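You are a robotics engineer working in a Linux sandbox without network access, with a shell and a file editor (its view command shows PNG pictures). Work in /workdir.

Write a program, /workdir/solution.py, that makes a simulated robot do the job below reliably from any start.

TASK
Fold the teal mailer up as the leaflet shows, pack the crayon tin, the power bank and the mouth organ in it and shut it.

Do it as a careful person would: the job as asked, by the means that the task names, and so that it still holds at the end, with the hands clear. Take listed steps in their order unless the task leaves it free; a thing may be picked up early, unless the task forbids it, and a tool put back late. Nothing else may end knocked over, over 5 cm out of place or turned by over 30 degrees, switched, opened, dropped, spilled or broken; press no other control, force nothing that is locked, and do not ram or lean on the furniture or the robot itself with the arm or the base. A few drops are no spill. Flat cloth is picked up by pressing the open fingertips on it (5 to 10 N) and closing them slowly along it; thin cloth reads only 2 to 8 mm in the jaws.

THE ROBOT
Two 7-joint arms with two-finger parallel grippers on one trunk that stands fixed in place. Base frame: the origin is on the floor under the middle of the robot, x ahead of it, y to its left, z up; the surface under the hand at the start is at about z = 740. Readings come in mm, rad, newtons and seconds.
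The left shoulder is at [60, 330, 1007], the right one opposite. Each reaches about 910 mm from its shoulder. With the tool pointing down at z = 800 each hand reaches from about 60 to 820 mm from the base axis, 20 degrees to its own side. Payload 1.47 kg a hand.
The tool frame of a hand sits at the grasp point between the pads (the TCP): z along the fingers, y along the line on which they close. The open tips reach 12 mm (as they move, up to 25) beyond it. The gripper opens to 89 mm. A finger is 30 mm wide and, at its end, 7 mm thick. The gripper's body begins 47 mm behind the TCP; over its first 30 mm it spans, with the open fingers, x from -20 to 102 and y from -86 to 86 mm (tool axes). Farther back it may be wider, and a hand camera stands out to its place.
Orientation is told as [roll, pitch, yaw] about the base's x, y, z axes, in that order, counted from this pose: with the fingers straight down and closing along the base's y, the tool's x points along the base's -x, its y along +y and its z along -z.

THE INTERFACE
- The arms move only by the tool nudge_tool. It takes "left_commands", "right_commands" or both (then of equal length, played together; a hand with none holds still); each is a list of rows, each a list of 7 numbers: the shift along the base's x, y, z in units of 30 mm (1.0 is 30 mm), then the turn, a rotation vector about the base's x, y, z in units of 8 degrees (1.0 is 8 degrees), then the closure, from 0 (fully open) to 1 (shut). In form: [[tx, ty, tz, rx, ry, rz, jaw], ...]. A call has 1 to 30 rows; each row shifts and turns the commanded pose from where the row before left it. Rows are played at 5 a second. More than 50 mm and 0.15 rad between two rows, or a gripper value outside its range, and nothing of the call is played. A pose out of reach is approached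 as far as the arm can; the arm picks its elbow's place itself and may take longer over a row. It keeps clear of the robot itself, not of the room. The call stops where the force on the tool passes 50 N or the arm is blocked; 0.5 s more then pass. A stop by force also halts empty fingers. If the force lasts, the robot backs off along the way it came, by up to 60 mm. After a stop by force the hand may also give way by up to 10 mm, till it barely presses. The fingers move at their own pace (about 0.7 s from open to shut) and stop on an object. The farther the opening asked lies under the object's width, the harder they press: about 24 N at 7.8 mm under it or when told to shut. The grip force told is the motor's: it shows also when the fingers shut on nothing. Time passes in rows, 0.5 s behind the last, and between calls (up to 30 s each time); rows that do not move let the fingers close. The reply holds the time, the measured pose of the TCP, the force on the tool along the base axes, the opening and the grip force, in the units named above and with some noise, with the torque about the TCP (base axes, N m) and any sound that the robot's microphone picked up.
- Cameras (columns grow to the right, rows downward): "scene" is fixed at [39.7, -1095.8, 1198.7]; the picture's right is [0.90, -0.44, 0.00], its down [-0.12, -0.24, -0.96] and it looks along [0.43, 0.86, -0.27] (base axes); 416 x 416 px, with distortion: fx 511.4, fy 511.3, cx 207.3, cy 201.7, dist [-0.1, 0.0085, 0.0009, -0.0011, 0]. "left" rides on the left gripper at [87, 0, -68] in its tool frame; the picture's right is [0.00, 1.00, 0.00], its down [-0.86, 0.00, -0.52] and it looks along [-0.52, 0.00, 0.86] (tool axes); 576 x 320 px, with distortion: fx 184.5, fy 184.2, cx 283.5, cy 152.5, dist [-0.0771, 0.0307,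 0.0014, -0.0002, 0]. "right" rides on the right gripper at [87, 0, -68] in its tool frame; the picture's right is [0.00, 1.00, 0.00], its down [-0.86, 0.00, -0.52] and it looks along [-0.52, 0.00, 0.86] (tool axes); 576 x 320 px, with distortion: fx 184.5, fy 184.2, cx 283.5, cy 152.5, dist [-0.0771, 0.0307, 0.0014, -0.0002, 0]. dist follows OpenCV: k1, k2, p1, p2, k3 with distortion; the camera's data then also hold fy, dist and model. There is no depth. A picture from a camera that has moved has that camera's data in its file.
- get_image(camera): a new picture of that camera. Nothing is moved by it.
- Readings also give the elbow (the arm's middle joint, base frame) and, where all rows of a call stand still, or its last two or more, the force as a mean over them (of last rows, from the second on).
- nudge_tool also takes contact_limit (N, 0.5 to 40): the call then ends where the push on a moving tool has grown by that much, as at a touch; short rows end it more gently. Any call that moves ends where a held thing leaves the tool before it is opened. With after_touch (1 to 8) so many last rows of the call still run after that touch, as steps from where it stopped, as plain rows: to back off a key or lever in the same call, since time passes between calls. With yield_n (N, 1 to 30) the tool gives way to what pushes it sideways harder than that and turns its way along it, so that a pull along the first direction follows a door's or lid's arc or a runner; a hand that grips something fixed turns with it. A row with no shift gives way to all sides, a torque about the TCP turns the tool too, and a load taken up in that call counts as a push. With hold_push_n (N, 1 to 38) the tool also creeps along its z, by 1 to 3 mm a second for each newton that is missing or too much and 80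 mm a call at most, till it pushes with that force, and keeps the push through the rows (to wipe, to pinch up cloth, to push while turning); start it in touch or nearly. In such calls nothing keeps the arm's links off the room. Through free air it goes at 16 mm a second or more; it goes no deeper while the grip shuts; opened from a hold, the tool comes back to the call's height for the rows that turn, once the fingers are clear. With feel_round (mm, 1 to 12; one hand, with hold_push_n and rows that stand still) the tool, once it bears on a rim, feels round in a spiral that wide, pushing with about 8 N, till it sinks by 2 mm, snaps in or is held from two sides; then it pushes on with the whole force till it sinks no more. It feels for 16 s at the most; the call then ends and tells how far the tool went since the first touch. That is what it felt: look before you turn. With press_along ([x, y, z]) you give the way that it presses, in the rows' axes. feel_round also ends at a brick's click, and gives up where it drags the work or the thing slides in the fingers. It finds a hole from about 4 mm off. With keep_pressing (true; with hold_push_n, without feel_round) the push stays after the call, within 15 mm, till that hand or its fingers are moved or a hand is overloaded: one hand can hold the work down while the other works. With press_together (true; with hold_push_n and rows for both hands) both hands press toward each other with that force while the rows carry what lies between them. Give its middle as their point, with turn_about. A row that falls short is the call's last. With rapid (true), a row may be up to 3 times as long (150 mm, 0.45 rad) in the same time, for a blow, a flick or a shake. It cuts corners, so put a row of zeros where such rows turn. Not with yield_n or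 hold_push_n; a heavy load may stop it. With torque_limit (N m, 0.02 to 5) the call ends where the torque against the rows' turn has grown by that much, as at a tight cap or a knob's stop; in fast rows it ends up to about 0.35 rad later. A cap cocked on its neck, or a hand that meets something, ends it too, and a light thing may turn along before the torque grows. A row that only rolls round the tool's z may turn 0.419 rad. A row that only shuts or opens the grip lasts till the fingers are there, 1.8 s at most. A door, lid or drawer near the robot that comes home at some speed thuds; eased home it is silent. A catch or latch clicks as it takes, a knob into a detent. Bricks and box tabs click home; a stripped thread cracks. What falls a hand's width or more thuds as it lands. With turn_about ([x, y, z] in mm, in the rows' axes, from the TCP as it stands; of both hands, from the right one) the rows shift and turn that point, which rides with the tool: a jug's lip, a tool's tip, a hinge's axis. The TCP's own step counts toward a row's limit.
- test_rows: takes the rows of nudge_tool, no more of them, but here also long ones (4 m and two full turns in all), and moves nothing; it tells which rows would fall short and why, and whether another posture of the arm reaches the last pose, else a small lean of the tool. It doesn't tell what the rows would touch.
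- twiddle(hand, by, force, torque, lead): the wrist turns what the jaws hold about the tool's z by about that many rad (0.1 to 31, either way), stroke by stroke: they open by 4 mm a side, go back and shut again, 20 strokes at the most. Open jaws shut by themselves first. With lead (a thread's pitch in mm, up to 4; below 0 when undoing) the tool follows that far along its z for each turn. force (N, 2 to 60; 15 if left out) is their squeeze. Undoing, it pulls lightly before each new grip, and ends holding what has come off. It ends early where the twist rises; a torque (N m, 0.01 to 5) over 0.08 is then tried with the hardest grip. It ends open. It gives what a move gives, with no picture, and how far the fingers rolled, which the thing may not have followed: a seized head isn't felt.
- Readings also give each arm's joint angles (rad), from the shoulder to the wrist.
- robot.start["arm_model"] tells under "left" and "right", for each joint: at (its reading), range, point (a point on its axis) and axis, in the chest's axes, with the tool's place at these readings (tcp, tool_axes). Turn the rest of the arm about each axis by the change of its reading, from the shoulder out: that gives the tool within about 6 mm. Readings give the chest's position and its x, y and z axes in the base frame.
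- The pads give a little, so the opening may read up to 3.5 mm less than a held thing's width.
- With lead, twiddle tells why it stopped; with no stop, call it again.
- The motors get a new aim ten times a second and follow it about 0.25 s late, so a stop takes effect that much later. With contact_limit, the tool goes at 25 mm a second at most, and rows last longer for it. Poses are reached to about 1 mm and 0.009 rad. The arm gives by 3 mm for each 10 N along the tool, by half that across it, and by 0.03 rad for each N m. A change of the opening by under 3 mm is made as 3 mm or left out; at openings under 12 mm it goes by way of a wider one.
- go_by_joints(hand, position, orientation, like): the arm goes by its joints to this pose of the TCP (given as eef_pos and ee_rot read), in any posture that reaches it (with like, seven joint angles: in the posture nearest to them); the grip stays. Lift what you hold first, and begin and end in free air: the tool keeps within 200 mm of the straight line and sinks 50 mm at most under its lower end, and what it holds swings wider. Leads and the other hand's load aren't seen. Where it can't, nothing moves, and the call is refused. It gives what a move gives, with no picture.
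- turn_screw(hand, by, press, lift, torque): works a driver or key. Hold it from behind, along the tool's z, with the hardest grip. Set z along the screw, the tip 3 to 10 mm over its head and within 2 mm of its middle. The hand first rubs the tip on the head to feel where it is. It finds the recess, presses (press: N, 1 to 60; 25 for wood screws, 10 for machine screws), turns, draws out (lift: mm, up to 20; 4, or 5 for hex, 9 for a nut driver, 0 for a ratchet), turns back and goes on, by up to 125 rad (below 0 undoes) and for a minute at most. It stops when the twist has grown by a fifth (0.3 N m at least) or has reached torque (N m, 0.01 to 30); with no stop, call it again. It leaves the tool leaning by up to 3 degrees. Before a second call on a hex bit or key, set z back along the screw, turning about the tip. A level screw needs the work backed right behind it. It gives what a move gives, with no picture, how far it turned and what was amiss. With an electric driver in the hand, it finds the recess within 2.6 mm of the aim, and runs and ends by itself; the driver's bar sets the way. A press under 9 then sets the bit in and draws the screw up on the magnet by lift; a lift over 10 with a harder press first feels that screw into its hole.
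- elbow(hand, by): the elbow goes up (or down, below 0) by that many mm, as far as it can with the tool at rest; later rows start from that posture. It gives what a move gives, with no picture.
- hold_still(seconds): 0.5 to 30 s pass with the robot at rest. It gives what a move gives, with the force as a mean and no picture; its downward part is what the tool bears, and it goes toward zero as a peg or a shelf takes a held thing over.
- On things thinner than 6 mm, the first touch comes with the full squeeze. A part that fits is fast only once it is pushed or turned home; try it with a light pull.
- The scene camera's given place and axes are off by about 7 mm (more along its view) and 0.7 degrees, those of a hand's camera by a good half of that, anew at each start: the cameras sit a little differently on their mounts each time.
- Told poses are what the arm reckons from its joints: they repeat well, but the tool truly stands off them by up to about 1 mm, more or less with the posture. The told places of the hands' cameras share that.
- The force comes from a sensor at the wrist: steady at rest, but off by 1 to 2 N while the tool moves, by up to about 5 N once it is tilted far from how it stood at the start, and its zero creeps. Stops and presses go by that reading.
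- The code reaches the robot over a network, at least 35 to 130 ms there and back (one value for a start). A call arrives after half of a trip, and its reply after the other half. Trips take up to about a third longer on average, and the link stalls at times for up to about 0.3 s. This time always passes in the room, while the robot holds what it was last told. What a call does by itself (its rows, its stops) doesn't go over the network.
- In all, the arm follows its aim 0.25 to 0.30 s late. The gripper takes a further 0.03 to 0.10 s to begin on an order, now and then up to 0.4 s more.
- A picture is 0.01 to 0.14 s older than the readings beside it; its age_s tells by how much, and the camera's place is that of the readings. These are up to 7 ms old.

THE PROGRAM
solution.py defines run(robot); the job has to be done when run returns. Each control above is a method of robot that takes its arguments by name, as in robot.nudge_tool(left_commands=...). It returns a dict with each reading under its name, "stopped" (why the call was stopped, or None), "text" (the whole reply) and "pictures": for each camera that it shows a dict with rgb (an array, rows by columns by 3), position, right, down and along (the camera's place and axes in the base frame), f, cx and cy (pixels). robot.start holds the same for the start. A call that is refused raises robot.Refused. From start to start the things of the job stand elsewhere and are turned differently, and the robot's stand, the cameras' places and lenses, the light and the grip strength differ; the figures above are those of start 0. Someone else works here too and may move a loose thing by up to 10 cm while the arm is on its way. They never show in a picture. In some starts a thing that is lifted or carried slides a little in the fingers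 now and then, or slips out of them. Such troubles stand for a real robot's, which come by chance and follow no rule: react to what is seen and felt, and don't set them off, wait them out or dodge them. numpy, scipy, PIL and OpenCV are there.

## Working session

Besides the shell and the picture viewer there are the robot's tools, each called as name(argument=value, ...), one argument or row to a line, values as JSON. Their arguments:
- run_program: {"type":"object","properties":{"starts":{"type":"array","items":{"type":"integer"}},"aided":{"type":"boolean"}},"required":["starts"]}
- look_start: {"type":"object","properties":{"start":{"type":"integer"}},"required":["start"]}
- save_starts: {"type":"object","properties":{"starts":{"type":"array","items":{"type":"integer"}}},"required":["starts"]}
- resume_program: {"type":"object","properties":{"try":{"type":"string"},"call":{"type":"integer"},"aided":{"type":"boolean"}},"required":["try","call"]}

Start 0 reads:
clock: 0.0
left_eef_pos: [506.0, 190.3, 972.5]
left_ee_rot: [0.0, 0.0, 0.0]
left_ft_force: [-0.1, 0.1, 0.0]
left_moment: [-0.01, -0.01, -0.01]
left_opening: 88.7
left_finger_force: 0.1
left_joint angles: [0.251, -0.009, 0.051, 2.035, 0.0, 1.115, -2.838]
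left_elbow: [107.0, 315.0, 1299.9]
right_eef_pos: [436.2, -155.4, 1047.9]
right_ee_rot: [0.0, -0.001, -0.002]
right_ft_force: [0.0, 0.0, 0.0]
right_moment: [0.0, 0.01, 0.0]
right_opening: 88.7
right_finger_force: 0.1
right_joint angles: [1.504, -0.389, -0.902, 2.03, -0.309, 1.368, -2.436]
right_elbow: [96.1, -413.0, 1291.1]
chest position: [-0.0, -0.0, 1007.0]
chest axes: [[1.0, 0.0, 0.0], [0.0, 1.0, 0.0], [0.0, 0.0, 1.0]]
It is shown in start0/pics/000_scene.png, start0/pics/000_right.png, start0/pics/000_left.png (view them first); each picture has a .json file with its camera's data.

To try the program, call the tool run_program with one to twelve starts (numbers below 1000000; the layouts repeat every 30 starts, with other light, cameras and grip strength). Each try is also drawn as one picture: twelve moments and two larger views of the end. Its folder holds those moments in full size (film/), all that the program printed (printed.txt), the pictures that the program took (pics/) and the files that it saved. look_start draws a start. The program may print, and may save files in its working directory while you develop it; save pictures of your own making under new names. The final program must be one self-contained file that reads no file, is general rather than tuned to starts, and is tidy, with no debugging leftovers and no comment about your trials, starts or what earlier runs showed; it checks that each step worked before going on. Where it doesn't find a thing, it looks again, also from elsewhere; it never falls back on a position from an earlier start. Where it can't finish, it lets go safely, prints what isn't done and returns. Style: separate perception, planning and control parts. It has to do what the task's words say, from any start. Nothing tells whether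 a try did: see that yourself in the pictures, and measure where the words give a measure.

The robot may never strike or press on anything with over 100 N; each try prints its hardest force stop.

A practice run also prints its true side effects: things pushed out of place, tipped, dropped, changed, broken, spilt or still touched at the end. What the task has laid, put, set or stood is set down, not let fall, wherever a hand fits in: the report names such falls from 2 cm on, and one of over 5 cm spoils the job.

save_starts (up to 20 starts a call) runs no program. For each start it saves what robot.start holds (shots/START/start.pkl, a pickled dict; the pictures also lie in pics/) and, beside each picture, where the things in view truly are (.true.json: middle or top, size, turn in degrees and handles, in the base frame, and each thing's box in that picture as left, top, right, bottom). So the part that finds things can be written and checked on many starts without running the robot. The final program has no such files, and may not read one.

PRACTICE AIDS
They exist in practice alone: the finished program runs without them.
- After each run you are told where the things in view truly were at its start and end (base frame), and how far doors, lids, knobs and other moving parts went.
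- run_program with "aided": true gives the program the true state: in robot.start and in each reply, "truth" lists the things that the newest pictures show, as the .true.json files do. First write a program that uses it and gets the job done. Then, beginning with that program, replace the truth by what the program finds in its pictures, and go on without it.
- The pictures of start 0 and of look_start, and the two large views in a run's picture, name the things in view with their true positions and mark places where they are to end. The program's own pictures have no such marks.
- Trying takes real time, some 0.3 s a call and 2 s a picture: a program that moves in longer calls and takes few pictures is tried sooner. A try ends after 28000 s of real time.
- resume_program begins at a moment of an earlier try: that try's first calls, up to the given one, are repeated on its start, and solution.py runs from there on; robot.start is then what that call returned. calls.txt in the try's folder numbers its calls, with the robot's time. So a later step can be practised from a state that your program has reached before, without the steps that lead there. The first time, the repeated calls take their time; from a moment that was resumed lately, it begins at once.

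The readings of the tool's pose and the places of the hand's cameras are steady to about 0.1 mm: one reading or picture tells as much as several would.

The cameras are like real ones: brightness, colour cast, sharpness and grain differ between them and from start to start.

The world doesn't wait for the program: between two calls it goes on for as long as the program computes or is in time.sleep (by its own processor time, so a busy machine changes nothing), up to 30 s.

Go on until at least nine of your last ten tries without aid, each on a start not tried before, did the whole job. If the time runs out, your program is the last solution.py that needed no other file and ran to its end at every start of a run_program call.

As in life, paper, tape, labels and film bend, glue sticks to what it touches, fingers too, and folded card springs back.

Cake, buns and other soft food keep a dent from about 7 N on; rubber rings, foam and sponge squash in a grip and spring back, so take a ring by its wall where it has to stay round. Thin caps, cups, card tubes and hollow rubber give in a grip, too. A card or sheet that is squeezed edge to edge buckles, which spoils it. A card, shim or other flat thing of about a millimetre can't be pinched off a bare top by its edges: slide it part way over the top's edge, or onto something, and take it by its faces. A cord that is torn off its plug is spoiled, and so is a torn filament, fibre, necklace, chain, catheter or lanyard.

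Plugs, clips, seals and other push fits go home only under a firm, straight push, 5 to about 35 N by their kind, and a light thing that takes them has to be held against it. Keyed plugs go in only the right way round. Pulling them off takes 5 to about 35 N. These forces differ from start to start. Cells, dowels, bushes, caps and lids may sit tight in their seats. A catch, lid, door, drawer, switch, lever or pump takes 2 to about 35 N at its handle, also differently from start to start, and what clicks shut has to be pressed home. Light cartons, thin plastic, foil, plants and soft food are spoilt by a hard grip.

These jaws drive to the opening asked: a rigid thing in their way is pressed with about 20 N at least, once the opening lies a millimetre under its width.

```bash
cd /workdir; ls -laR . | head -50; cat start0/pics/*.json; nproc; free -g; python3 -c "import sys,numpy,scipy,cv2;print(sys.version,numpy.__version__,scipy.__version__,cv2.__version__)"
```

```text
.:
total 16
drwxr-xr-x  4 agent agent 4096 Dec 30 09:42 .
drwxr-xr-x 22 root  root  4096 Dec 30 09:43 ..
drwxr-xr-x  2 agent agent 4096 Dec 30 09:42 pics
drwxr-xr-x  3 agent agent 4096 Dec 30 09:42 start0

./pics:
total 8
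drwxr-xr-x 2 agent agent 4096 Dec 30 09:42 .
drwxr-xr-x 4 agent agent 4096 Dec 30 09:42 ..

./start0:
total 12
drwxr-xr-x 3 agent agent 4096 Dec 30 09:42 .
drwxr-xr-x 4 agent agent 4096 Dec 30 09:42 ..
drwxr-xr-x 2 agent agent 4096 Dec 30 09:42 pics

./start0/pics:
total 856
drwxr-xr-x 2 agent agent   4096 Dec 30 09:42 .
drwxr-xr-x 3 agent agent   4096 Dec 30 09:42 ..
-rw-r--r-- 1 agent agent    271 Jan  1  1970 000_left.json
-rw-r--r-- 1 agent agent 293105 Jan  1  1970 000_left.png
-rw-r--r-- 1 agent agent    275 Jan  1  1970 000_right.json
-rw-r--r-- 1 agent agent 258632 Jan  1  1970 000_right.png
-rw-r--r-- 1 agent agent    273 Jan  1  1970 000_scene.json
-rw-r--r-- 1 agent agent 297981 Jan  1  1970 000_scene.png
{"position": [419.0, 190.3, 1041.0], "right": [0.0008, 1.0, -0.0015], "down": [0.8553, 0.0001, 0.518], "along": [0.518, -0.0017, -0.8553], "f": 184.5, "cx": 283.5, "cy": 152.5, "fy": 184.2, "dist": [-0.0771, 0.0307, 0.0014, -0.0002, 0], "model": "radial", "age_s": 0.078}{"position": [350.0, -155.5, 1116.2], "right": [0.0021, 1.0, -0.0018], "down": [0.8545, -0.0009, 0.5196], "along": [0.5196, -0.0026, -0.8545], "f": 184.5, "cx": 283.5, "cy": 152.5, "fy": 184.2, "dist": [-0.0771, 0.0307, 0.0014, -0.0002, 0], "model": "radial", "age_s": 0.085}{"position": [39.7, -1095.8, 1198.7], "right": [0.8958, -0.4445, 0.0], "down": [-0.1204, -0.2426, -0.9626], "along": [0.4279, 0.8623, -0.2708], "f": 511.4, "cx": 207.3, "cy": 201.7, "fy": 511.3, "dist": [-0.1, 0.0085, 0.0009, -0.0011, 0], "model": "radial", "age_s": 0.084}2
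               total        used        free      shared  buff/cache   available
Mem:               3           0           3           0           0           3
Swap:              0           0           0
3.13.15 (main, Aug  5 2026, 12:25:43) [GCC 15.3.0] 2.3.5 1.16.1 4.12.0
```

View /workdir/start0/pics/000_scene.png

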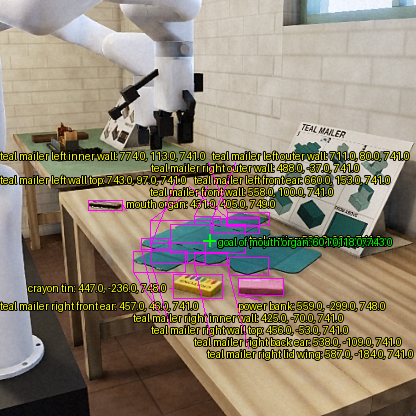

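View /workdir/start0/pics/000_right.png

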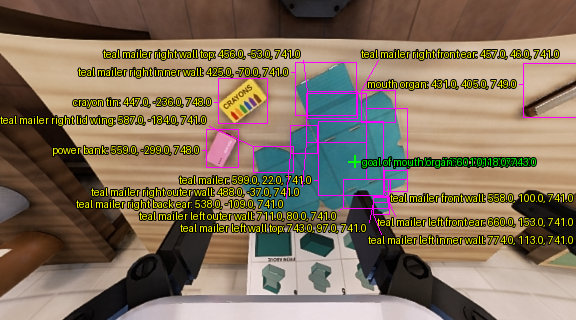

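View /workdir/start0/pics/000_left.png

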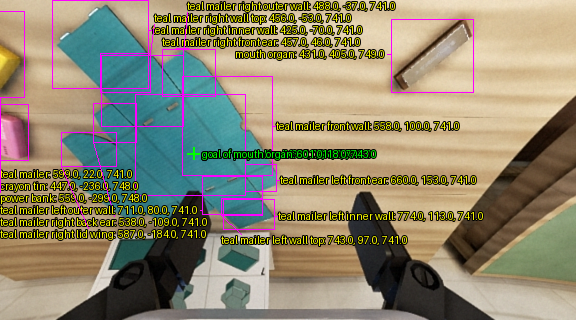

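save_starts(
  starts=[0,1,2,3,4,5,6,7,8,9,10,11,12,13,14,15,16,17,18,19],
)

```text
shots/0: start.pkl, pics/000_scene.true.json, pics/000_right.true.json, pics/000_left.true.json
shots/1: start.pkl, pics/000_scene.true.json, pics/000_right.true.json, pics/000_left.true.json
shots/2: start.pkl, pics/000_scene.true.json, pics/000_right.true.json, pics/000_left.true.json
shots/3: start.pkl, pics/000_scene.true.json, pics/000_right.true.json, pics/000_left.true.json
shots/4: start.pkl, pics/000_scene.true.json, pics/000_right.true.json, pics/000_left.true.json
shots/5: start.pkl, pics/000_scene.true.json, pics/000_right.true.json, pics/000_left.true.json
shots/6: start.pkl, pics/000_scene.true.json, pics/000_right.true.json, pics/000_left.true.json
shots/7: start.pkl, pics/000_scene.true.json, pics/000_right.true.json, pics/000_left.true.json
shots/8: start.pkl, pics/000_scene.true.json, pics/000_right.true.json, pics/000_left.true.json
shots/9: start.pkl, pics/000_scene.true.json, pics/000_right.true.json, pics/000_left.true.json
shots/10: start.pkl, pics/000_scene.true.json, pics/000_right.true.json, pics/000_left.true.json
shots/11: start.pkl, pics/000_scene.true.json, pics/000_right.true.json, pics/000_left.true.json
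shots/12: start.pkl, pics/000_scene.true.json, pics/000_right.true.json, pics/000_left.true.json
shots/13: start.pkl, pics/000_scene.true.json, pics/000_right.true.json, pics/000_left.true.json
shots/14: start.pkl, pics/000_scene.true.json, pics/000_right.true.json, pics/000_left.true.json
shots/15: start.pkl, pics/000_scene.true.json, pics/000_right.true.json, pics/000_left.true.json
shots/16: start.pkl, pics/000_scene.true.json, pics/000_right.true.json, pics/000_left.true.json
shots/17: start.pkl, pics/000_scene.true.json, pics/000_right.true.json, pics/000_left.true.json
shots/18: start.pkl, pics/000_scene.true.json, pics/000_right.true.json, pics/000_left.true.json
shots/19: start.pkl, pics/000_scene.true.json, pics/000_right.true.json, pics/000_left.true.json
```

```bash
cd /workdir; ls -R shots | head -30; ls pics | head; cat shots/0/pics/*scene*.true.json 2>/dev/null || find . -name '*.true.json' | head
```

```text
shots:
0
1
10
11
12
13
14
15
16
17
18
19
2
3
4
5
6
7
8
9

shots/0:
pics
start.pkl

shots/0/pics:
000_left.json
000_left.png
000_left.true.json
{"time_s": 0.0, "things": [{"name": "teal mailer", "centre": [599.0, 22.0, 741.0], "size": [186.0, 113.0, 3.0], "yaw": -152.0, "tilt": 0, "foot_top_z": [740.0, 743.0], "box": [170, 224, 245, 253]}, {"name": "crayon tin", "centre": [447.0, -236.0, 748.0], "size": [88.0, 50.0, 16.0], "yaw": 126.0, "tilt": 0, "foot_top_z": [740.0, 756.0], "box": [173, 274, 222, 298]}, {"name": "teal mailer inside", "top": [601.0, 18.0, 743.0], "size": [142.0, 86.0], "yaw": -152.0}, {"name": "power bank", "centre": [559.0, -299.0, 748.0], "size": [90.0, 45.0, 16.0], "yaw": 149.0, "tilt": 0, "foot_top_z": [740.0, 756.0], "box": [238, 278, 283, 295]}, {"name": "mouth organ", "centre": [431.0, 405.0, 749.0], "size": [100.0, 27.0, 18.0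], "yaw": -43.0, "tilt": 0, "foot_top_z": [740.0, 758.0], "box": [88, 200, 122, 210]}, {"name": "teal mailer front wall", "centre": [558.0, 100.0, 741.0], "moves": "turns", "axis": [0.89, 0.46, 0.0], "pivot": [573.0, 72.0, 741.0], "now": 0.0, "shut_open": [90.0, 0.0], "box": [150, 220, 210, 243]}, {"name": "teal mailer right front ear", "centre": [457.0, 46.0, 741.0], "handles": [[441.0, 33.0, 741.0]], "moves": "turns", "axis": [-0.46, 0.89, 0.0], "pivot": [478.0, 59.0, 741.0], "now": -0.0, "shut_open": [90.0, 0.0], "box": [141, 238, 168, 249]}, {"name": "teal mailer left front ear", "centre": [660.0, 153.0, 741.0], "handles": [[679.0, 158.0, 741.0]], "moves": "turns", "axis": [0.46, -0.89, 0.0], "pivot": [637.0, 143.0, 741.0], "now": -0.0, "shut_open": [90.0, 0.0], "box": [194, 216, 220, 224]}, {"name": "teal mailer right inner wall", "centre": [425.0, -70.0, 741.0], "handles": [[403.0, -81.0, 741.0]], "moves": "turns", "axis": [-0.46, 0.89, 0.0], "pivot": [453.0, -55.0, 741.0], "now": 0.0, "shut_open": [90.0, 0.0], "box": [133, 251, 185, 272]}, {"name": "teal mailer right wall top", "centre": [456.0, -53.0, 741.0], "moves": "turns", "axis": [-0.46, 0.89, 0.0], "pivot": [459.0, -52.0, 741.0], "now": 0.0, "shut_open": [90.0, 0.0], "box": [151, 251, 187, 263]}, {"name": "teal mailer right outer wall", "centre": [488.0, -37.0, 741.0], "moves": "turns", "axis": [-0.46, 0.89, 0.0], "pivot": [517.0, -22.0, 741.0], "now": -0.0, "shut_open": [90.0, 0.0], "box": [151, 243, 205, 263]}, {"name": "teal mailer right back ear", "centre": [538.0, -109.0, 741.0], "handles": [[519.0, -115.0, 741.0]], "moves": "turns", "axis": [-0.46, 0.89, 0.0], "pivot": [561.0, -100.0, 741.0], "now": 0.0, "shut_open": [90.0, 0.0], "box": [194, 252, 227, 265]}, {"name": "teal mailer left outer wall", "centre":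 [711.0, 80.0, 741.0], "moves": "turns", "axis": [0.46, -0.89, 0.0], "pivot": [682.0, 65.0, 741.0], "now": -0.0, "shut_open": [90.0, 0.0], "box": [212, 218, 259, 233]}, {"name": "teal mailer right lid wing", "centre": [587.0, -184.0, 741.0], "handles": [[571.0, -205.0, 741.0]], "moves": "turns", "axis": [-0.46, 0.89, 0.0], "pivot": [608.0, -171.0, 741.0], "now": 0.0, "shut_open": [90.0, 0.0], "box": [229, 257, 268, 275]}, {"name": "teal mailer left wall top", "centre": [743.0, 97.0, 741.0], "moves": "turns", "axis": [0.46, -0.89, 0.0], "pivot": [739.0, 95.0, 741.0], "now": 0.0, "shut_open": [90.0, 0.0], "box": [226, 217, 259, 226]}, {"name": "teal mailer left inner wall", "centre": [774.0, 113.0, 741.0], "handles": [[795.0, 124.0, 741.0]], "moves": "turns", "axis": [0.46, -0.89, 0.0], "pivot": [745.0, 98.0, 741.0], "now": 0.0, "shut_open": [90.0, 0.0], "box": [227, 212, 269, 225]}]}
```

```bash
cd /workdir; cat > show_true.py <<'E'
import json,sys,glob
s=sys.argv[1]
seen={}
for f in sorted(glob.glob(f'shots/{s}/pics/*.true.json')):
    for t in json.load(open(f))['things']:
        t.pop('box',None)
        seen[t['name']]=t
for k,t in seen.items(): print(t)
E
python3 show_true.py 0; python3 - <<'E'
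import pickle
d=pickle.load(open('/workdir/shots/0/start.pkl','rb'))
for k,v in d.items():
    if k=='pictures':
        for c,p in v.items(): print(c,{a:(b if a!='rgb' else b.shape) for a,b in p.items()})
    else: print(k,repr(v))
E
```

```text
{'name': 'teal mailer', 'centre': [599.0, 22.0, 741.0], 'size': [186.0, 113.0, 3.0], 'yaw': -152.0, 'tilt': 0, 'foot_top_z': [740.0, 743.0]}
{'name': 'crayon tin', 'centre': [447.0, -236.0, 748.0], 'size': [88.0, 50.0, 16.0], 'yaw': 126.0, 'tilt': 0, 'foot_top_z': [740.0, 756.0]}
{'name': 'teal mailer inside', 'top': [601.0, 18.0, 743.0], 'size': [142.0, 86.0], 'yaw': -152.0}
{'name': 'power bank', 'centre': [559.0, -299.0, 748.0], 'size': [90.0, 45.0, 16.0], 'yaw': 149.0, 'tilt': 0, 'foot_top_z': [740.0, 756.0]}
{'name': 'mouth organ', 'centre': [431.0, 405.0, 749.0], 'size': [100.0, 27.0, 18.0], 'yaw': -43.0, 'tilt': 0, 'foot_top_z': [740.0, 758.0]}
{'name': 'teal mailer front wall', 'centre': [558.0, 100.0, 741.0], 'moves': 'turns', 'axis': [0.89, 0.46, 0.0], 'pivot': [573.0, 72.0, 741.0], 'now': 0.0, 'shut_open': [90.0, 0.0]}
{'name': 'teal mailer right front ear', 'centre': [457.0, 46.0, 741.0], 'handles': [[441.0, 33.0, 741.0]], 'moves': 'turns', 'axis': [-0.46, 0.89, 0.0], 'pivot': [478.0, 59.0, 741.0], 'now': -0.0, 'shut_open': [90.0, 0.0]}
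{'name': 'teal mailer left front ear', 'centre': [660.0, 153.0, 741.0], 'handles': [[679.0, 158.0, 741.0]], 'moves': 'turns', 'axis': [0.46, -0.89, 0.0], 'pivot': [637.0, 143.0, 741.0], 'now': -0.0, 'shut_open': [90.0, 0.0]}
{'name': 'teal mailer right inner wall', 'centre': [425.0, -70.0, 741.0], 'handles': [[403.0, -81.0, 741.0]], 'moves': 'turns', 'axis': [-0.46, 0.89, 0.0], 'pivot': [453.0, -55.0, 741.0], 'now': 0.0, 'shut_open': [90.0, 0.0]}
{'name': 'teal mailer right wall top', 'centre': [456.0, -53.0, 741.0], 'moves': 'turns', 'axis': [-0.46, 0.89, 0.0], 'pivot': [459.0, -52.0, 741.0], 'now': 0.0, 'shut_open': [90.0, 0.0]}
{'name': 'teal mailer right outer wall', 'centre': [488.0, -37.0, 741.0], 'moves': 'turns', 'axis': [-0.46, 0.89, 0.0], 'pivot': [517.0, -22.0, 741.0], 'now': -0.0, 'shut_open': [90.0, 0.0]}
{'name': 'teal mailer right back ear', 'centre': [538.0, -109.0, 741.0], 'handles': [[519.0, -115.0, 741.0]], 'moves': 'turns', 'axis': [-0.46, 0.89, 0.0], 'pivot': [561.0, -100.0, 741.0], 'now': 0.0, 'shut_open': [90.0, 0.0]}
{'name': 'teal mailer left outer wall', 'centre': [711.0, 80.0, 741.0], 'moves': 'turns', 'axis': [0.46, -0.89, 0.0], 'pivot': [682.0, 65.0, 741.0], 'now': -0.0, 'shut_open': [90.0, 0.0]}
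{'name': 'teal mailer right lid wing', 'centre': [587.0, -184.0, 741.0], 'handles': [[571.0, -205.0, 741.0]], 'moves': 'turns', 'axis': [-0.46, 0.89, 0.0], 'pivot': [608.0, -171.0, 741.0], 'now': 0.0, 'shut_open': [90.0, 0.0]}
{'name': 'teal mailer left wall top', 'centre': [743.0, 97.0, 741.0], 'moves': 'turns', 'axis': [0.46, -0.89, 0.0], 'pivot': [739.0, 95.0, 741.0], 'now': 0.0, 'shut_open': [90.0, 0.0]}
{'name': 'teal mailer left inner wall', 'centre': [774.0, 113.0, 741.0], 'handles': [[795.0, 124.0, 741.0]], 'moves': 'turns', 'axis': [0.46, -0.89, 0.0], 'pivot': [745.0, 98.0, 741.0], 'now': 0.0, 'shut_open': [90.0, 0.0]}
stopped None
text 'clock: 0.0\nleft_eef_pos: [506.0, 190.3, 972.5]\nleft_ee_rot: [0.0, 0.0, 0.0]\nleft_ft_force: [-0.1, 0.1, 0.0]\nleft_moment: [-0.01, -0.01, -0.01]\nleft_opening: 88.7\nleft_finger_force: 0.1\nleft_joint angles: [0.251, -0.009, 0.051, 2.035, 0.0, 1.115, -2.838]\nleft_elbow: [107.0, 315.0, 1299.9]\nright_eef_pos: [436.2, -155.4, 1047.9]\nright_ee_rot: [0.0, -0.001, -0.002]\nright_ft_force: [0.0, 0.0, 0.0]\nright_moment: [0.0, 0.01, 0.0]\nright_opening: 88.7\nright_finger_force: 0.1\nright_joint angles: [1.504, -0.389, -0.902, 2.03, -0.309, 1.368, -2.436]\nright_elbow: [96.1, -413.0, 1291.1]\nchest position: [-0.0, -0.0, 1007.0]\nchest axes: [[1.0, 0.0, 0.0], [0.0, 1.0, 0.0], [0.0, 0.0, 1.0]]'
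clock 0.0
left_eef_pos [506.0, 190.3, 972.5]
left_ee_rot [0.0, 0.0, 0.0]
left_ft_force [-0.1, 0.1, 0.0]
left_moment [-0.01, -0.01, -0.01]
left_opening 88.7
left_finger_force 0.1
left_joint angles [0.251, -0.009, 0.051, 2.035, 0.0, 1.115, -2.838]
left_elbow [107.0, 315.0, 1299.9]
right_eef_pos [436.2, -155.4, 1047.9]
right_ee_rot [0.0, -0.001, -0.002]
right_ft_force [0.0, 0.0, 0.0]
right_moment [0.0, 0.01, 0.0]
right_opening 88.7
right_finger_force 0.1
right_joint angles [1.504, -0.389, -0.902, 2.03, -0.309, 1.368, -2.436]
right_elbow [96.1, -413.0, 1291.1]
chest position [-0.0, -0.0, 1007.0]
chest axes [[1.0, 0.0, 0.0], [0.0, 1.0, 0.0], [0.0, 0.0, 1.0]]
scene {'position': array([   39.7, -1095.8,  1198.7]), 'right': array([ 0.8958, -0.4445,  0.    ]), 'down': array([-0.1204, -0.2426, -0.9626]), 'along': array([ 0.4279,  0.8623, -0.2708]), 'f': 511.4, 'cx': 207.3, 'cy': 201.7, 'fy': 511.3, 'dist': array([-0.1   ,  0.0085,  0.0009, -0.0011,  0.    ]), 'model': 'radial', 'age_s': 0.084, 'rgb': (416, 416, 3)}
right {'position': array([ 350. , -155.5, 1116.2]), 'right': array([ 0.0021,  1.    , -0.0018]), 'down': array([ 0.8545, -0.0009,  0.5196]), 'along': array([ 0.5196, -0.0026, -0.8545]), 'f': 184.5, 'cx': 283.5, 'cy': 152.5, 'fy': 184.2, 'dist': array([-0.0771,  0.0307,  0.0014, -0.0002,  0.    ]), 'model': 'radial', 'age_s': 0.085, 'rgb': (320, 576, 3)}
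left {'position': array([ 419. ,  190.3, 1041. ]), 'right': array([ 8.0e-04,  1.0e+00, -1.5e-03]), 'down': array([8.553e-01, 1.000e-04, 5.180e-01]), 'along': array([ 0.518 , -0.0017, -0.8553]), 'f': 184.5, 'cx': 283.5, 'cy': 152.5, 'fy': 184.2, 'dist': array([-0.0771,  0.0307,  0.0014, -0.0002,  0.    ]), 'model': 'radial', 'age_s': 0.078, 'rgb': (320, 576, 3)}
arm_model {'left': {'at': [0.25203, -0.00942, 0.05131, 2.03558, 0.00035, 1.11544, -2.8386], 'range': [[-3.05433, 3.05433], [-2.02458, 2.05949], [-3.05433, 3.05433], [-0.05236, 3.15905], [-3.05433, 3.05433], [-1.65806, 3.10669], [-3.05433, 3.05433]], 'point': [[60.0, 330.0, 0.0], [60.0, 330.0, 0.0], [57.3, 330.7, 293.0], [107.4, 315.0, 293.5], [433.5, 213.0, 212.5], [433.5, 213.0, 212.5], [506.1, 190.3, 115.5]], 'axis': [[0.0, 0.0, -1.0], [0.2494, 0.9684, 0.0], [0.0092, -0.0024, -1.0], [0.2987, 0.9543, 0.0005], [-0.8572, 0.2681, 0.4397], [0.2986, 0.9544, 0.0002], [-0.0001, -0.0001, 1.0]], 'slides': [False, False, False, False, False, False, False], 'tcp': [506.1, 190.3, -34.3], 'tool_axes': [[-1.0, 0.0002, -0.0001], [0.0002, 1.0, 0.0001], [0.0001, 0.0001, -1.0]]}, 'right': {'at': [1.50447, -0.38851, -0.90146, 2.02964, -0.30962, 1.36921, -2.43578], 'range': [[-3.05433, 3.05433], [-2.02458, 2.05949], [-3.05433, 3.05433], [-0.05236, 3.15905], [-3.05433, 3.05433], [-1.65806, 3.10669], [-3.05433, 3.05433]], 'point': [[60.0, -330.0, 0.0], [60.0, -330.0, 0.0], [52.6, -440.8, 271.2], [95.7, -413.4, 283.5], [378.0, -204.5, 287.7], [378.0, -204.5, 287.7], [436.0, -155.3, 190.7]], 'axis': [[0.0, 0.0, 1.0], [-0.9978, 0.0663, 0.0], [-0.0251, -0.378, 0.9255], [-0.5709, 0.7654, 0.2971], [0.7469, 0.6344, -0.1992], [-0.6476, 0.762, -0.0015], [0.0018, -0.0004, -1.0]], 'slides': [False, False, False, False, False, False, False], 'tcp':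 [436.3, -155.4, 40.9], 'tool_axes': [[-1.0, 0.0013, -0.0018], [0.0013, 1.0, -0.0004], [0.0018, -0.0004, -1.0]]}}
```

save_starts(
  starts=[20,21,22,23,24,25,26,27,28,29],
)

```text
shots/20: start.pkl, pics/000_scene.true.json, pics/000_right.true.json, pics/000_left.true.json
shots/21: start.pkl, pics/000_scene.true.json, pics/000_right.true.json, pics/000_left.true.json
shots/22: start.pkl, pics/000_scene.true.json, pics/000_right.true.json, pics/000_left.true.json
shots/23: start.pkl, pics/000_scene.true.json, pics/000_right.true.json, pics/000_left.true.json
shots/24: start.pkl, pics/000_scene.true.json, pics/000_right.true.json, pics/000_left.true.json
shots/25: start.pkl, pics/000_scene.true.json, pics/000_right.true.json, pics/000_left.true.json
shots/26: start.pkl, pics/000_scene.true.json, pics/000_right.true.json, pics/000_left.true.json
shots/27: start.pkl, pics/000_scene.true.json, pics/000_right.true.json, pics/000_left.true.json
shots/28: start.pkl, pics/000_scene.true.json, pics/000_right.true.json, pics/000_left.true.json
shots/29: start.pkl, pics/000_scene.true.json, pics/000_right.true.json, pics/000_left.true.json
```

```bash
cd /workdir; cat > summ.py <<'E'
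import json,sys,glob,pickle
import numpy as np
for s in range(30):
    seen={}
    for f in sorted(glob.glob(f'shots/{s}/pics/*.true.json')):
        for t in json.load(open(f))['things']:
            seen[t['name']]=t
    d=pickle.load(open(f'shots/{s}/start.pkl','rb'))
    o=[]
    for k,t in seen.items():
        if 'size' in t: o.append(f"{k[:12]}:{[int(x) for x in t.get('centre',t.get('top'))]} {[int(x) for x in t['size']]} {int(t['yaw'])}")
    print(s,len(seen),' | '.join(o))
E
python3 summ.py
python3 - <<'E'
import pickle,cv2,numpy as np
for g in range(3):
    rows=[]
    for s in range(g*10,g*10+10):
        d=pickle.load(open(f'/workdir/shots/{s}/start.pkl','rb'))
        rows.append(d['pictures']['scene']['rgb'])
    im=np.vstack([np.hstack(rows[:5]),np.hstack(rows[5:])])
    cv2.imwrite(f'/workdir/m_scene{g}.png',im[:,:,::-1])
E
```

```text
0 16 teal mailer:[599, 22, 741] [186, 113, 3] -152 | crayon tin:[447, -236, 748] [88, 50, 16] 126 | teal mailer :[601, 18, 743] [142, 86] -152 | power bank:[559, -299, 748] [90, 45, 16] 149 | mouth organ:[431, 405, 749] [100, 27, 18] -43
1 16 teal mailer:[479, 129, 741] [186, 113, 3] -97 | crayon tin:[709, -127, 748] [88, 50, 16] 65 | teal mailer :[483, 129, 743] [142, 86] -97 | power bank:[460, -234, 748] [90, 45, 16] -20 | mouth organ:[650, 516, 749] [100, 27, 18] -149
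2 16 teal mailer:[640, -35, 741] [186, 113, 3] 111 | crayon tin:[538, -392, 748] [88, 50, 16] 100 | teal mailer :[636, -36, 743] [142, 86] 111 | power bank:[680, -411, 748] [90, 45, 16] 155 | mouth organ:[484, 223, 749] [100, 27, 18] -56
3 16 teal mailer:[634, 69, 741] [186, 113, 3] 13 | crayon tin:[682, -239, 748] [88, 50, 16] -38 | teal mailer :[633, 73, 743] [142, 86] 13 | power bank:[510, -274, 748] [90, 45, 16] 24 | mouth organ:[666, 435, 749] [100, 27, 18] -123
4 16 teal mailer:[621, 156, 741] [186, 113, 3] 131 | crayon tin:[519, -175, 748] [88, 50, 16] 90 | teal mailer :[618, 154, 743] [142, 86] 131 | power bank:[687, -139, 748] [90, 45, 16] -166 | mouth organ:[498, 389, 749] [100, 27, 18] 162
5 16 teal mailer:[550, -43, 741] [186, 113, 3] -135 | crayon tin:[573, -383, 748] [88, 50, 16] 143 | teal mailer :[553, -46, 743] [142, 86] -135 | power bank:[755, -415, 748] [90, 45, 16] -143 | mouth organ:[526, 326, 749] [100, 27, 18] -96
6 16 teal mailer:[588, -32, 741] [186, 113, 3] -126 | crayon tin:[549, -298, 748] [88, 50, 16] -174 | teal mailer :[592, -35, 743] [142, 86] -126 | power bank:[730, -323, 748] [90, 45, 16] -40 | mouth organ:[657, 334, 749] [100, 27, 18] 179
7 16 teal mailer:[488, 22, 741] [186, 113, 3] -105 | crayon tin:[477, -272, 748] [88, 50, 16] 69 | teal mailer :[492, 21, 743] [142, 86] -105 | power bank:[699, -169, 748] [90, 45, 16] 31 | mouth organ:[441, 339, 749] [100, 27, 18] 16
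8 16 teal mailer:[536, -16, 741] [186, 113, 3] -131 | crayon tin:[537, -350, 748] [88, 50, 16] 24 | teal mailer :[539, -18, 743] [142, 86] -131 | power bank:[727, -355, 748] [90, 45, 16] 1 | mouth organ:[554, 231, 749] [100, 27, 18] -11
9 16 teal mailer:[701, -32, 741] [186, 113, 3] 96 | crayon tin:[690, -369, 748] [88, 50, 16] 28 | teal mailer :[697, -32, 743] [142, 86] 96 | power bank:[544, -265, 748] [90, 45, 16] 19 | mouth organ:[611, 270, 749] [100, 27, 18] 118
10 16 teal mailer:[519, -25, 741] [186, 113, 3] 25 | crayon tin:[394, -383, 748] [88, 50, 16] -173 | teal mailer :[517, -21, 743] [142, 86] 25 | power bank:[371, -290, 748] [90, 45, 16] -32 | mouth organ:[649, 321, 749] [100, 27, 18] 53
11 16 teal mailer:[619, 21, 741] [186, 113, 3] 80 | crayon tin:[493, -262, 748] [88, 50, 16] -75 | teal mailer :[615, 22, 743] [142, 86] 80 | power bank:[754, -283, 748] [90, 45, 16] 89 | mouth organ:[525, 309, 749] [100, 27, 18] -25
12 16 teal mailer:[516, -5, 741] [186, 113, 3] -75 | crayon tin:[766, -210, 748] [88, 50, 16] -77 | teal mailer :[520, -4, 743] [142, 86] -75 | power bank:[523, -434, 748] [90, 45, 16] 74 | mouth organ:[598, 261, 749] [100, 27, 18] -108
13 16 teal mailer:[459, 22, 741] [186, 113, 3] -81 | crayon tin:[473, -393, 748] [88, 50, 16] -20 | teal mailer :[463, 23, 743] [142, 86] -81 | power bank:[652, -267, 748] [90, 45, 16] 139 | mouth organ:[427, 323, 749] [100, 27, 18] -115
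14 16 teal mailer:[439, 1, 741] [186, 113, 3] -110 | crayon tin:[649, -248, 748] [88, 50, 16] -6 | teal mailer :[443, 0, 743] [142, 86] -110 | power bank:[496, -311, 748] [90, 45, 16] 132 | mouth organ:[455, 364, 749] [100, 27, 18] 91
15 16 teal mailer:[560, -72, 741] [186, 113, 3] -106 | crayon tin:[608, -358, 748] [88, 50, 16] 140 | teal mailer :[563, -73, 743] [142, 86] -106 | power bank:[727, -434, 748] [90, 45, 16] -177 | mouth organ:[636, 232, 749] [100, 27, 18] -166
16 16 teal mailer:[460, 11, 741] [186, 113, 3] -77 | crayon tin:[631, -170, 748] [88, 50, 16] -167 | teal mailer :[464, 11, 743] [142, 86] -77 | power bank:[702, -378, 748] [90, 45, 16] 169 | mouth organ:[679, 264, 749] [100, 27, 18] 156
17 16 teal mailer:[538, 63, 741] [186, 113, 3] -108 | crayon tin:[577, -290, 748] [88, 50, 16] -106 | teal mailer :[542, 62, 743] [142, 86] -108 | power bank:[745, -145, 748] [90, 45, 16] 112 | mouth organ:[567, 403, 749] [100, 27, 18] 11
18 16 teal mailer:[522, 54, 741] [186, 113, 3] 51 | crayon tin:[403, -375, 748] [88, 50, 16] 23 | teal mailer :[519, 57, 743] [142, 86] 51 | power bank:[726, -67, 748] [90, 45, 16] -52 | mouth organ:[488, 400, 749] [100, 27, 18] 19
19 16 teal mailer:[430, -1, 741] [186, 113, 3] -116 | crayon tin:[458, -287, 748] [88, 50, 16] 120 | teal mailer :[434, -3, 743] [142, 86] -116 | power bank:[343, -317, 748] [90, 45, 16] 124 | mouth organ:[457, 365, 749] [100, 27, 18] -127
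20 16 teal mailer:[533, 94, 741] [186, 113, 3] -82 | crayon tin:[688, -192, 748] [88, 50, 16] 161 | teal mailer :[537, 94, 743] [142, 86] -82 | power bank:[609, -330, 748] [90, 45, 16] 28 | mouth organ:[494, 421, 749] [100, 27, 18] -55
21 16 teal mailer:[590, 89, 741] [186, 113, 3] 135 | crayon tin:[707, -203, 748] [88, 50, 16] -62 | teal mailer :[587, 86, 743] [142, 86] 135 | power bank:[566, -420, 748] [90, 45, 16] 113 | mouth organ:[654, 371, 749] [100, 27, 18] 129
22 16 teal mailer:[562, -19, 741] [186, 113, 3] -76 | crayon tin:[576, -363, 748] [88, 50, 16] -116 | teal mailer :[566, -18, 743] [142, 86] -76 | power bank:[728, -293, 748] [90, 45, 16] 149 | mouth organ:[713, 315, 749] [100, 27, 18] -168
23 16 teal mailer:[498, -10, 741] [186, 113, 3] -4 | crayon tin:[390, -357, 748] [88, 50, 16] 164 | teal mailer :[498, -6, 743] [142, 86] -4 | power bank:[739, -293, 748] [90, 45, 16] 126 | mouth organ:[436, 319, 749] [100, 27, 18] 158
24 16 teal mailer:[583, 202, 741] [186, 113, 3] -169 | crayon tin:[655, -151, 748] [88, 50, 16] 100 | teal mailer :[584, 198, 743] [142, 86] -169 | power bank:[474, -118, 748] [90, 45, 16] -47 | mouth organ:[573, 419, 749] [100, 27, 18] -88
25 16 teal mailer:[516, -37, 741] [186, 113, 3] -97 | crayon tin:[599, -361, 748] [88, 50, 16] 49 | teal mailer :[519, -38, 743] [142, 86] -97 | power bank:[464, -464, 748] [90, 45, 16] -175 | mouth organ:[406, 204, 749] [100, 27, 18] 115
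26 16 teal mailer:[556, -14, 741] [186, 113, 3] -101 | crayon tin:[425, -314, 748] [88, 50, 16] -145 | teal mailer :[560, -14, 743] [142, 86] -101 | power bank:[687, -254, 748] [90, 45, 16] -42 | mouth organ:[708, 304, 749] [100, 27, 18] 52
27 16 teal mailer:[585, 169, 741] [186, 113, 3] 110 | crayon tin:[468, -192, 748] [88, 50, 16] 111 | teal mailer :[581, 167, 743] [142, 86] 110 | power bank:[678, -239, 748] [90, 45, 16] -152 | mouth organ:[517, 419, 749] [100, 27, 18] 17
28 16 teal mailer:[555, -18, 741] [186, 113, 3] -107 | crayon tin:[496, -401, 748] [88, 50, 16] -107 | teal mailer :[559, -19, 743] [142, 86] -107 | power bank:[715, -314, 748] [90, 45, 16] -71 | mouth organ:[483, 302, 749] [100, 27, 18] 119
29 16 teal mailer:[581, -155, 741] [186, 113, 3] 149 | crayon tin:[408, -481, 748] [88, 50, 16] -127 | teal mailer :[579, -158, 743] [142, 86] 149 | power bank:[687, -375, 748] [90, 45, 16] 54 | mouth organ:[439, 176, 749] [100, 27, 18] -179
```

View /workdir/m_scene0.png

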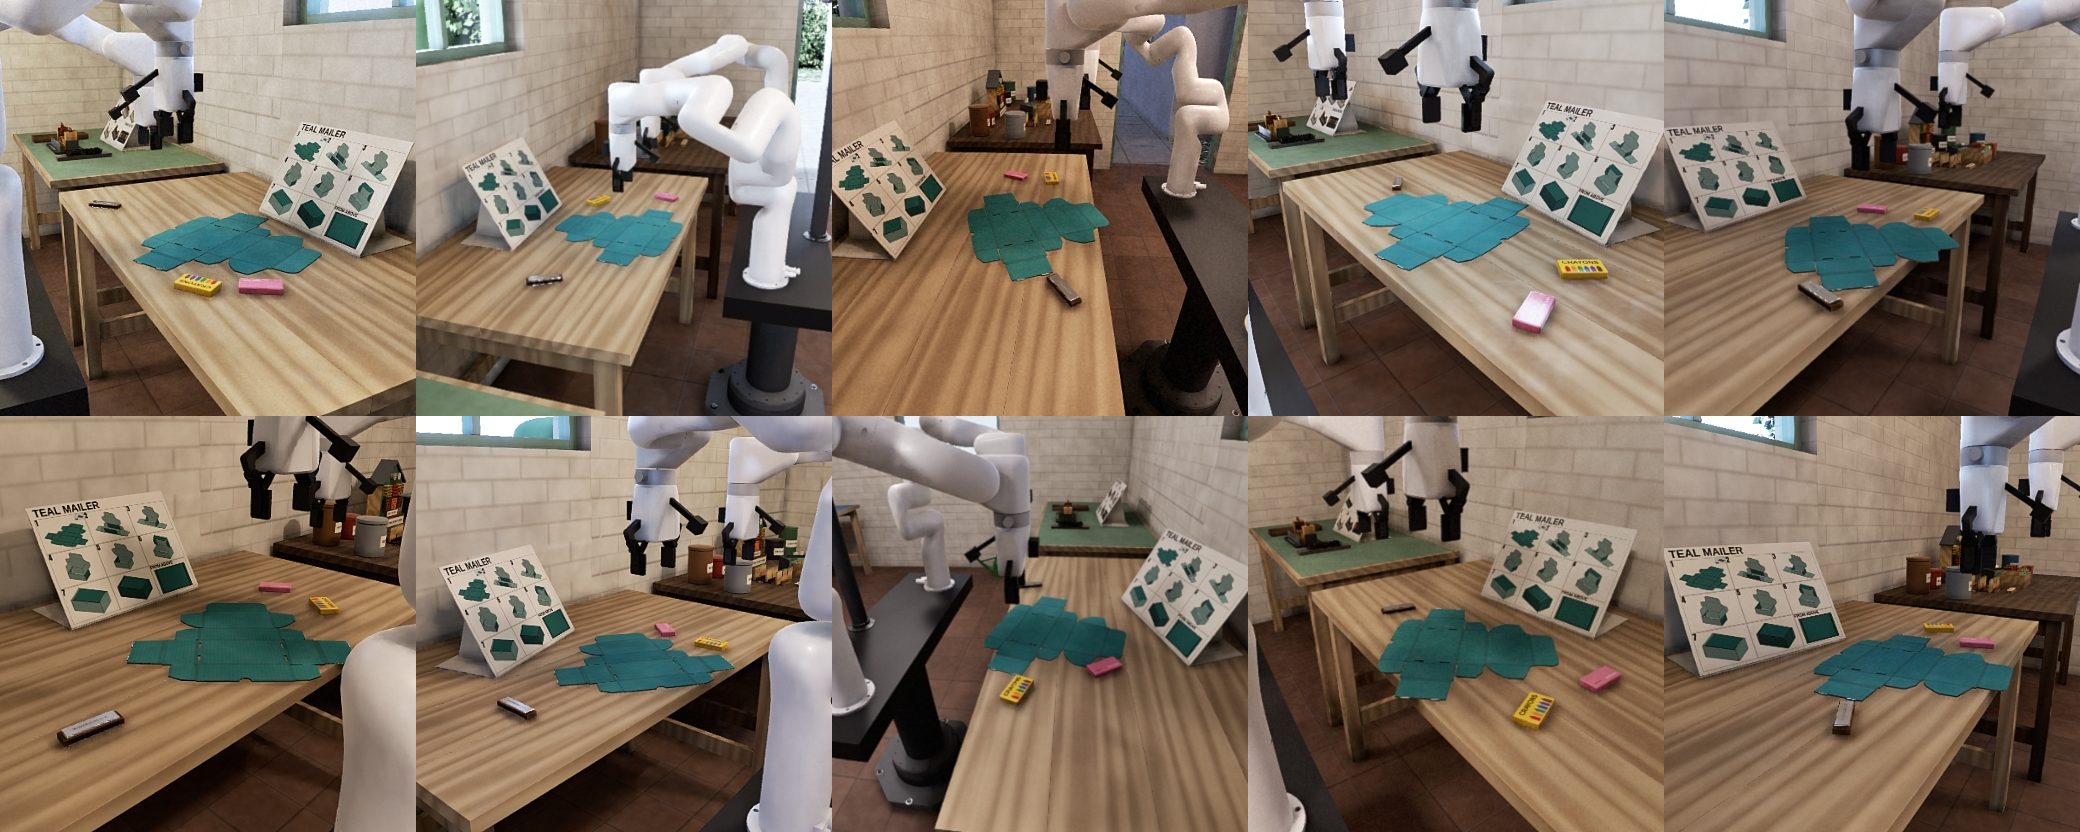

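```bash
cd /workdir; python3 - <<'E'
import pickle,cv2,numpy as np
rows=[]
for s in range(30):
    d=pickle.load(open(f'/workdir/shots/{s}/start.pkl','rb'))
    print(s,d['left_eef_pos'],d['left_ee_rot'],d['right_eef_pos'],d['right_ee_rot'],d['pictures']['scene']['position'],d['pictures']['left']['rgb'].shape,round(d['pictures']['left']['f']),round(d['pictures']['right']['f']),d['chest position'])
d=pickle.load(open(f'/workdir/shots/5/start.pkl','rb'))
im=d['pictures']['scene']['rgb'][70:220,15:210]
cv2.imwrite('z.png',cv2.resize(im,None,fx=6,fy=6,interpolation=cv2.INTER_CUBIC)[:,:,::-1])
E
```

```text
0 [506.0, 190.3, 972.5] [0.0, 0.0, 0.0] [436.2, -155.4, 1047.9] [0.0, -0.001, -0.002] [   39.7 -1095.8  1198.7] (320, 576, 3) 184 184 [-0.0, -0.0, 1007.0]
1 [480.7, 313.0, 981.4] [0.0, 0.0, 0.0] [500.5, -108.1, 976.9] [0.0, 0.0, 0.002] [  84.6 1657.7 1439.2] (320, 576, 3) 184 184 [-0.2, -0.1, 1007.1]
2 [496.4, 92.9, 1051.8] [0.0, 0.0, 0.0] [435.5, -238.0, 1070.5] [0.0, 0.0, 0.0] [ 490.8  754.7 1246.4] (320, 576, 3) 184 184 [0.1, 0.0, 1007.1]
3 [401.8, 230.5, 1057.7] [0.002, 0.0, -0.001] [440.3, -143.2, 1042.7] [0.0, 0.0, 0.0] [  88.4 -608.4 1124.2] (320, 576, 3) 184 184 [0.0, -0.1, 1006.9]
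4 [448.0, 289.5, 976.9] [0.0, 0.0, 0.0] [447.3, -120.0, 1023.1] [-0.002, 0.002, -0.001] [ 135.2  860.8 1078.2] (320, 576, 3) 184 184 [-0.1, -0.1, 1006.9]
5 [386.4, 62.6, 1066.4] [-0.002, 0.0, 0.0] [548.5, -329.7, 980.2] [0.0, -0.004, -0.002] [ -18.2  610.9 1163.6] (320, 576, 3) 184 184 [-0.1, 0.1, 1007.1]
6 [431.9, 165.8, 1059.8] [0.0, 0.0, -0.002] [424.6, -183.0, 1031.2] [0.002, 0.0, 0.002] [-133.3  965.7 1237.1] (320, 576, 3) 184 184 [0.0, 0.0, 1007.0]
7 [417.4, 199.1, 1023.6] [-0.002, 0.002, 0.003] [473.8, -193.7, 983.9] [0.0, 0.0, -0.001] [ 582.6 -827.2 1284.3] (320, 576, 3) 184 184 [0.0, -0.1, 1007.0]
8 [447.1, 119.3, 1012.3] [0.002, -0.001, -0.002] [404.4, -224.7, 1075.5] [0.0, 0.0, 0.0] [  89.8 -739.7 1186.5] (320, 576, 3) 184 184 [-0.1, 0.0, 1006.9]
9 [448.4, 114.3, 995.5] [-0.002, 0.0, 0.002] [399.9, -233.8, 1045.0] [0.0, -0.002, -0.002] [ 265.3  779.  1054.4] (320, 576, 3) 184 184 [0.1, -0.1, 1006.9]
10 [442.4, 137.7, 1008.7] [0.0, 0.0, 0.0] [410.0, -215.5, 1029.2] [0.002, -0.002, 0.0] [  72.2 1078.  1424.7] (320, 576, 3) 184 184 [0.1, -0.0, 1007.0]
11 [562.3, 248.4, 977.8] [-0.002, -0.002, 0.0] [424.5, -185.1, 1036.3] [-0.001, 0.0, 0.0] [   82.8 -1075.1  1254.7] (320, 576, 3) 184 184 [-0.0, -0.0, 1007.2]
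12 [447.2, 119.4, 1027.2] [0.002, 0.0, 0.002] [566.9, -273.4, 995.5] [-0.002, -0.001, -0.002] [ 126.8  654.1 1122.6] (320, 576, 3) 184 184 [-0.0, 0.1, 1007.0]
13 [367.8, 135.2, 1075.9] [0.002, -0.002, -0.002] [403.0, -227.1, 1082.4] [0.0, 0.0, 0.0] [  48.6  761.5 1253. ] (320, 576, 3) 184 184 [-0.0, 0.0, 1007.0]
14 [445.2, 127.3, 992.7] [0.0, 0.0, 0.0] [427.1, -178.7, 1070.2] [0.0, -0.002, 0.0] [ 382.7 -817.1 1208.2] (320, 576, 3) 184 184 [0.1, -0.1, 1006.8]
15 [389.4, 40.2, 1077.2] [0.0, 0.0, 0.0] [396.0, -240.0, 1081.9] [0.0, -0.004, -0.002] [ 227.5 -806.  1158.7] (320, 576, 3) 184 184 [0.1, 0.1, 1007.1]
16 [424.6, 184.1, 1057.0] [0.0, 0.0, 0.0] [429.9, -172.1, 1047.3] [0.0, -0.001, 0.0] [ 250.7  725.7 1177. ] (320, 576, 3) 184 184 [0.0, -0.1, 1006.9]
17 [423.5, 187.2, 1029.8] [0.0, 0.0, 0.0] [429.8, -171.2, 1000.2] [0.0, 0.0, 0.0] [ 417.1  875.7 1278.3] (320, 576, 3) 184 184 [0.1, -0.1, 1007.0]
18 [426.0, 181.2, 1060.8] [-0.002, 0.0, 0.0] [440.0, -142.9, 1030.5] [-0.002, 0.002, -0.002] [ 267.8  889.  1215.1] (320, 576, 3) 184 184 [-0.1, 0.0, 1007.1]
19 [550.7, 205.1, 990.4] [0.0, 0.001, 0.002] [423.5, -248.2, 1030.9] [0.0, 0.0, -0.001] [ 253.7 -775.9 1274.5] (320, 576, 3) 184 184 [-0.1, -0.0, 1006.9]
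20 [424.9, 183.2, 1012.2] [0.0, 0.0, 0.0] [370.7, -127.8, 1080.4] [0.0, 0.0, 0.0] [-110.  -983.1 1231.9] (320, 576, 3) 184 184 [0.0, 0.1, 1007.1]
21 [435.5, 156.9, 1062.3] [0.0, 0.0, 0.0] [424.6, -184.9, 1030.1] [0.002, -0.004, 0.002] [  20.9 1096.8 1209.4] (320, 576, 3) 184 184 [0.1, -0.0, 1007.2]
22 [381.8, 88.0, 1081.7] [0.0, 0.0, 0.0] [422.5, -191.0, 1037.3] [0.002, 0.0, -0.003] [  33.6 -673.2 1084.3] (320, 576, 3) 184 184 [0.2, 0.0, 1006.8]
23 [383.1, 80.0, 1079.7] [0.0, 0.0, 0.0] [405.9, -222.1, 1037.5] [0.0, 0.0, -0.002] [ 231.2  830.9 1191.1] (320, 576, 3) 184 184 [0.0, 0.1, 1007.1]
24 [466.8, 395.3, 1062.5] [0.0, -0.002, 0.0] [460.0, -53.6, 1023.6] [-0.001, 0.0, -0.002] [ 465.8 -643.3 1206.3] (320, 576, 3) 184 184 [-0.1, -0.0, 1006.8]
25 [387.1, 58.3, 1061.7] [0.0, 0.0, 0.0] [387.6, -253.3, 1082.8] [0.0, -0.002, 0.001] [   22.5 -1251.2  1253.6] (320, 576, 3) 184 184 [-0.1, -0.0, 1007.1]
26 [437.3, 151.4, 996.1] [0.0, 0.0, 0.0] [504.5, -275.4, 994.0] [0.0, 0.0, 0.002] [  76.  -804.1 1101.1] (320, 576, 3) 184 184 [0.1, -0.1, 1007.0]
27 [388.0, 252.4, 1082.9] [-0.002, -0.002, 0.0] [514.9, -84.0, 1033.9] [0.0, 0.0, 0.0] [  46.7 -576.9 1258.4] (320, 576, 3) 184 184 [0.1, 0.1, 1006.9]
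28 [452.3, 98.0, 1000.6] [0.0, 0.0, 0.0] [443.8, -220.5, 1081.2] [0.0, 0.0, 0.0] [  94.5  690.7 1290.4] (320, 576, 3) 184 184 [0.0, 0.2, 1007.1]
29 [463.4, 6.0, 1073.2] [-0.002, 0.0, 0.005] [429.2, -395.7, 1062.1] [0.0, 0.0, 0.0] [ 290.6  683.7 1198.4] (320, 576, 3) 184 184 [-0.1, 0.0, 1007.1]
```

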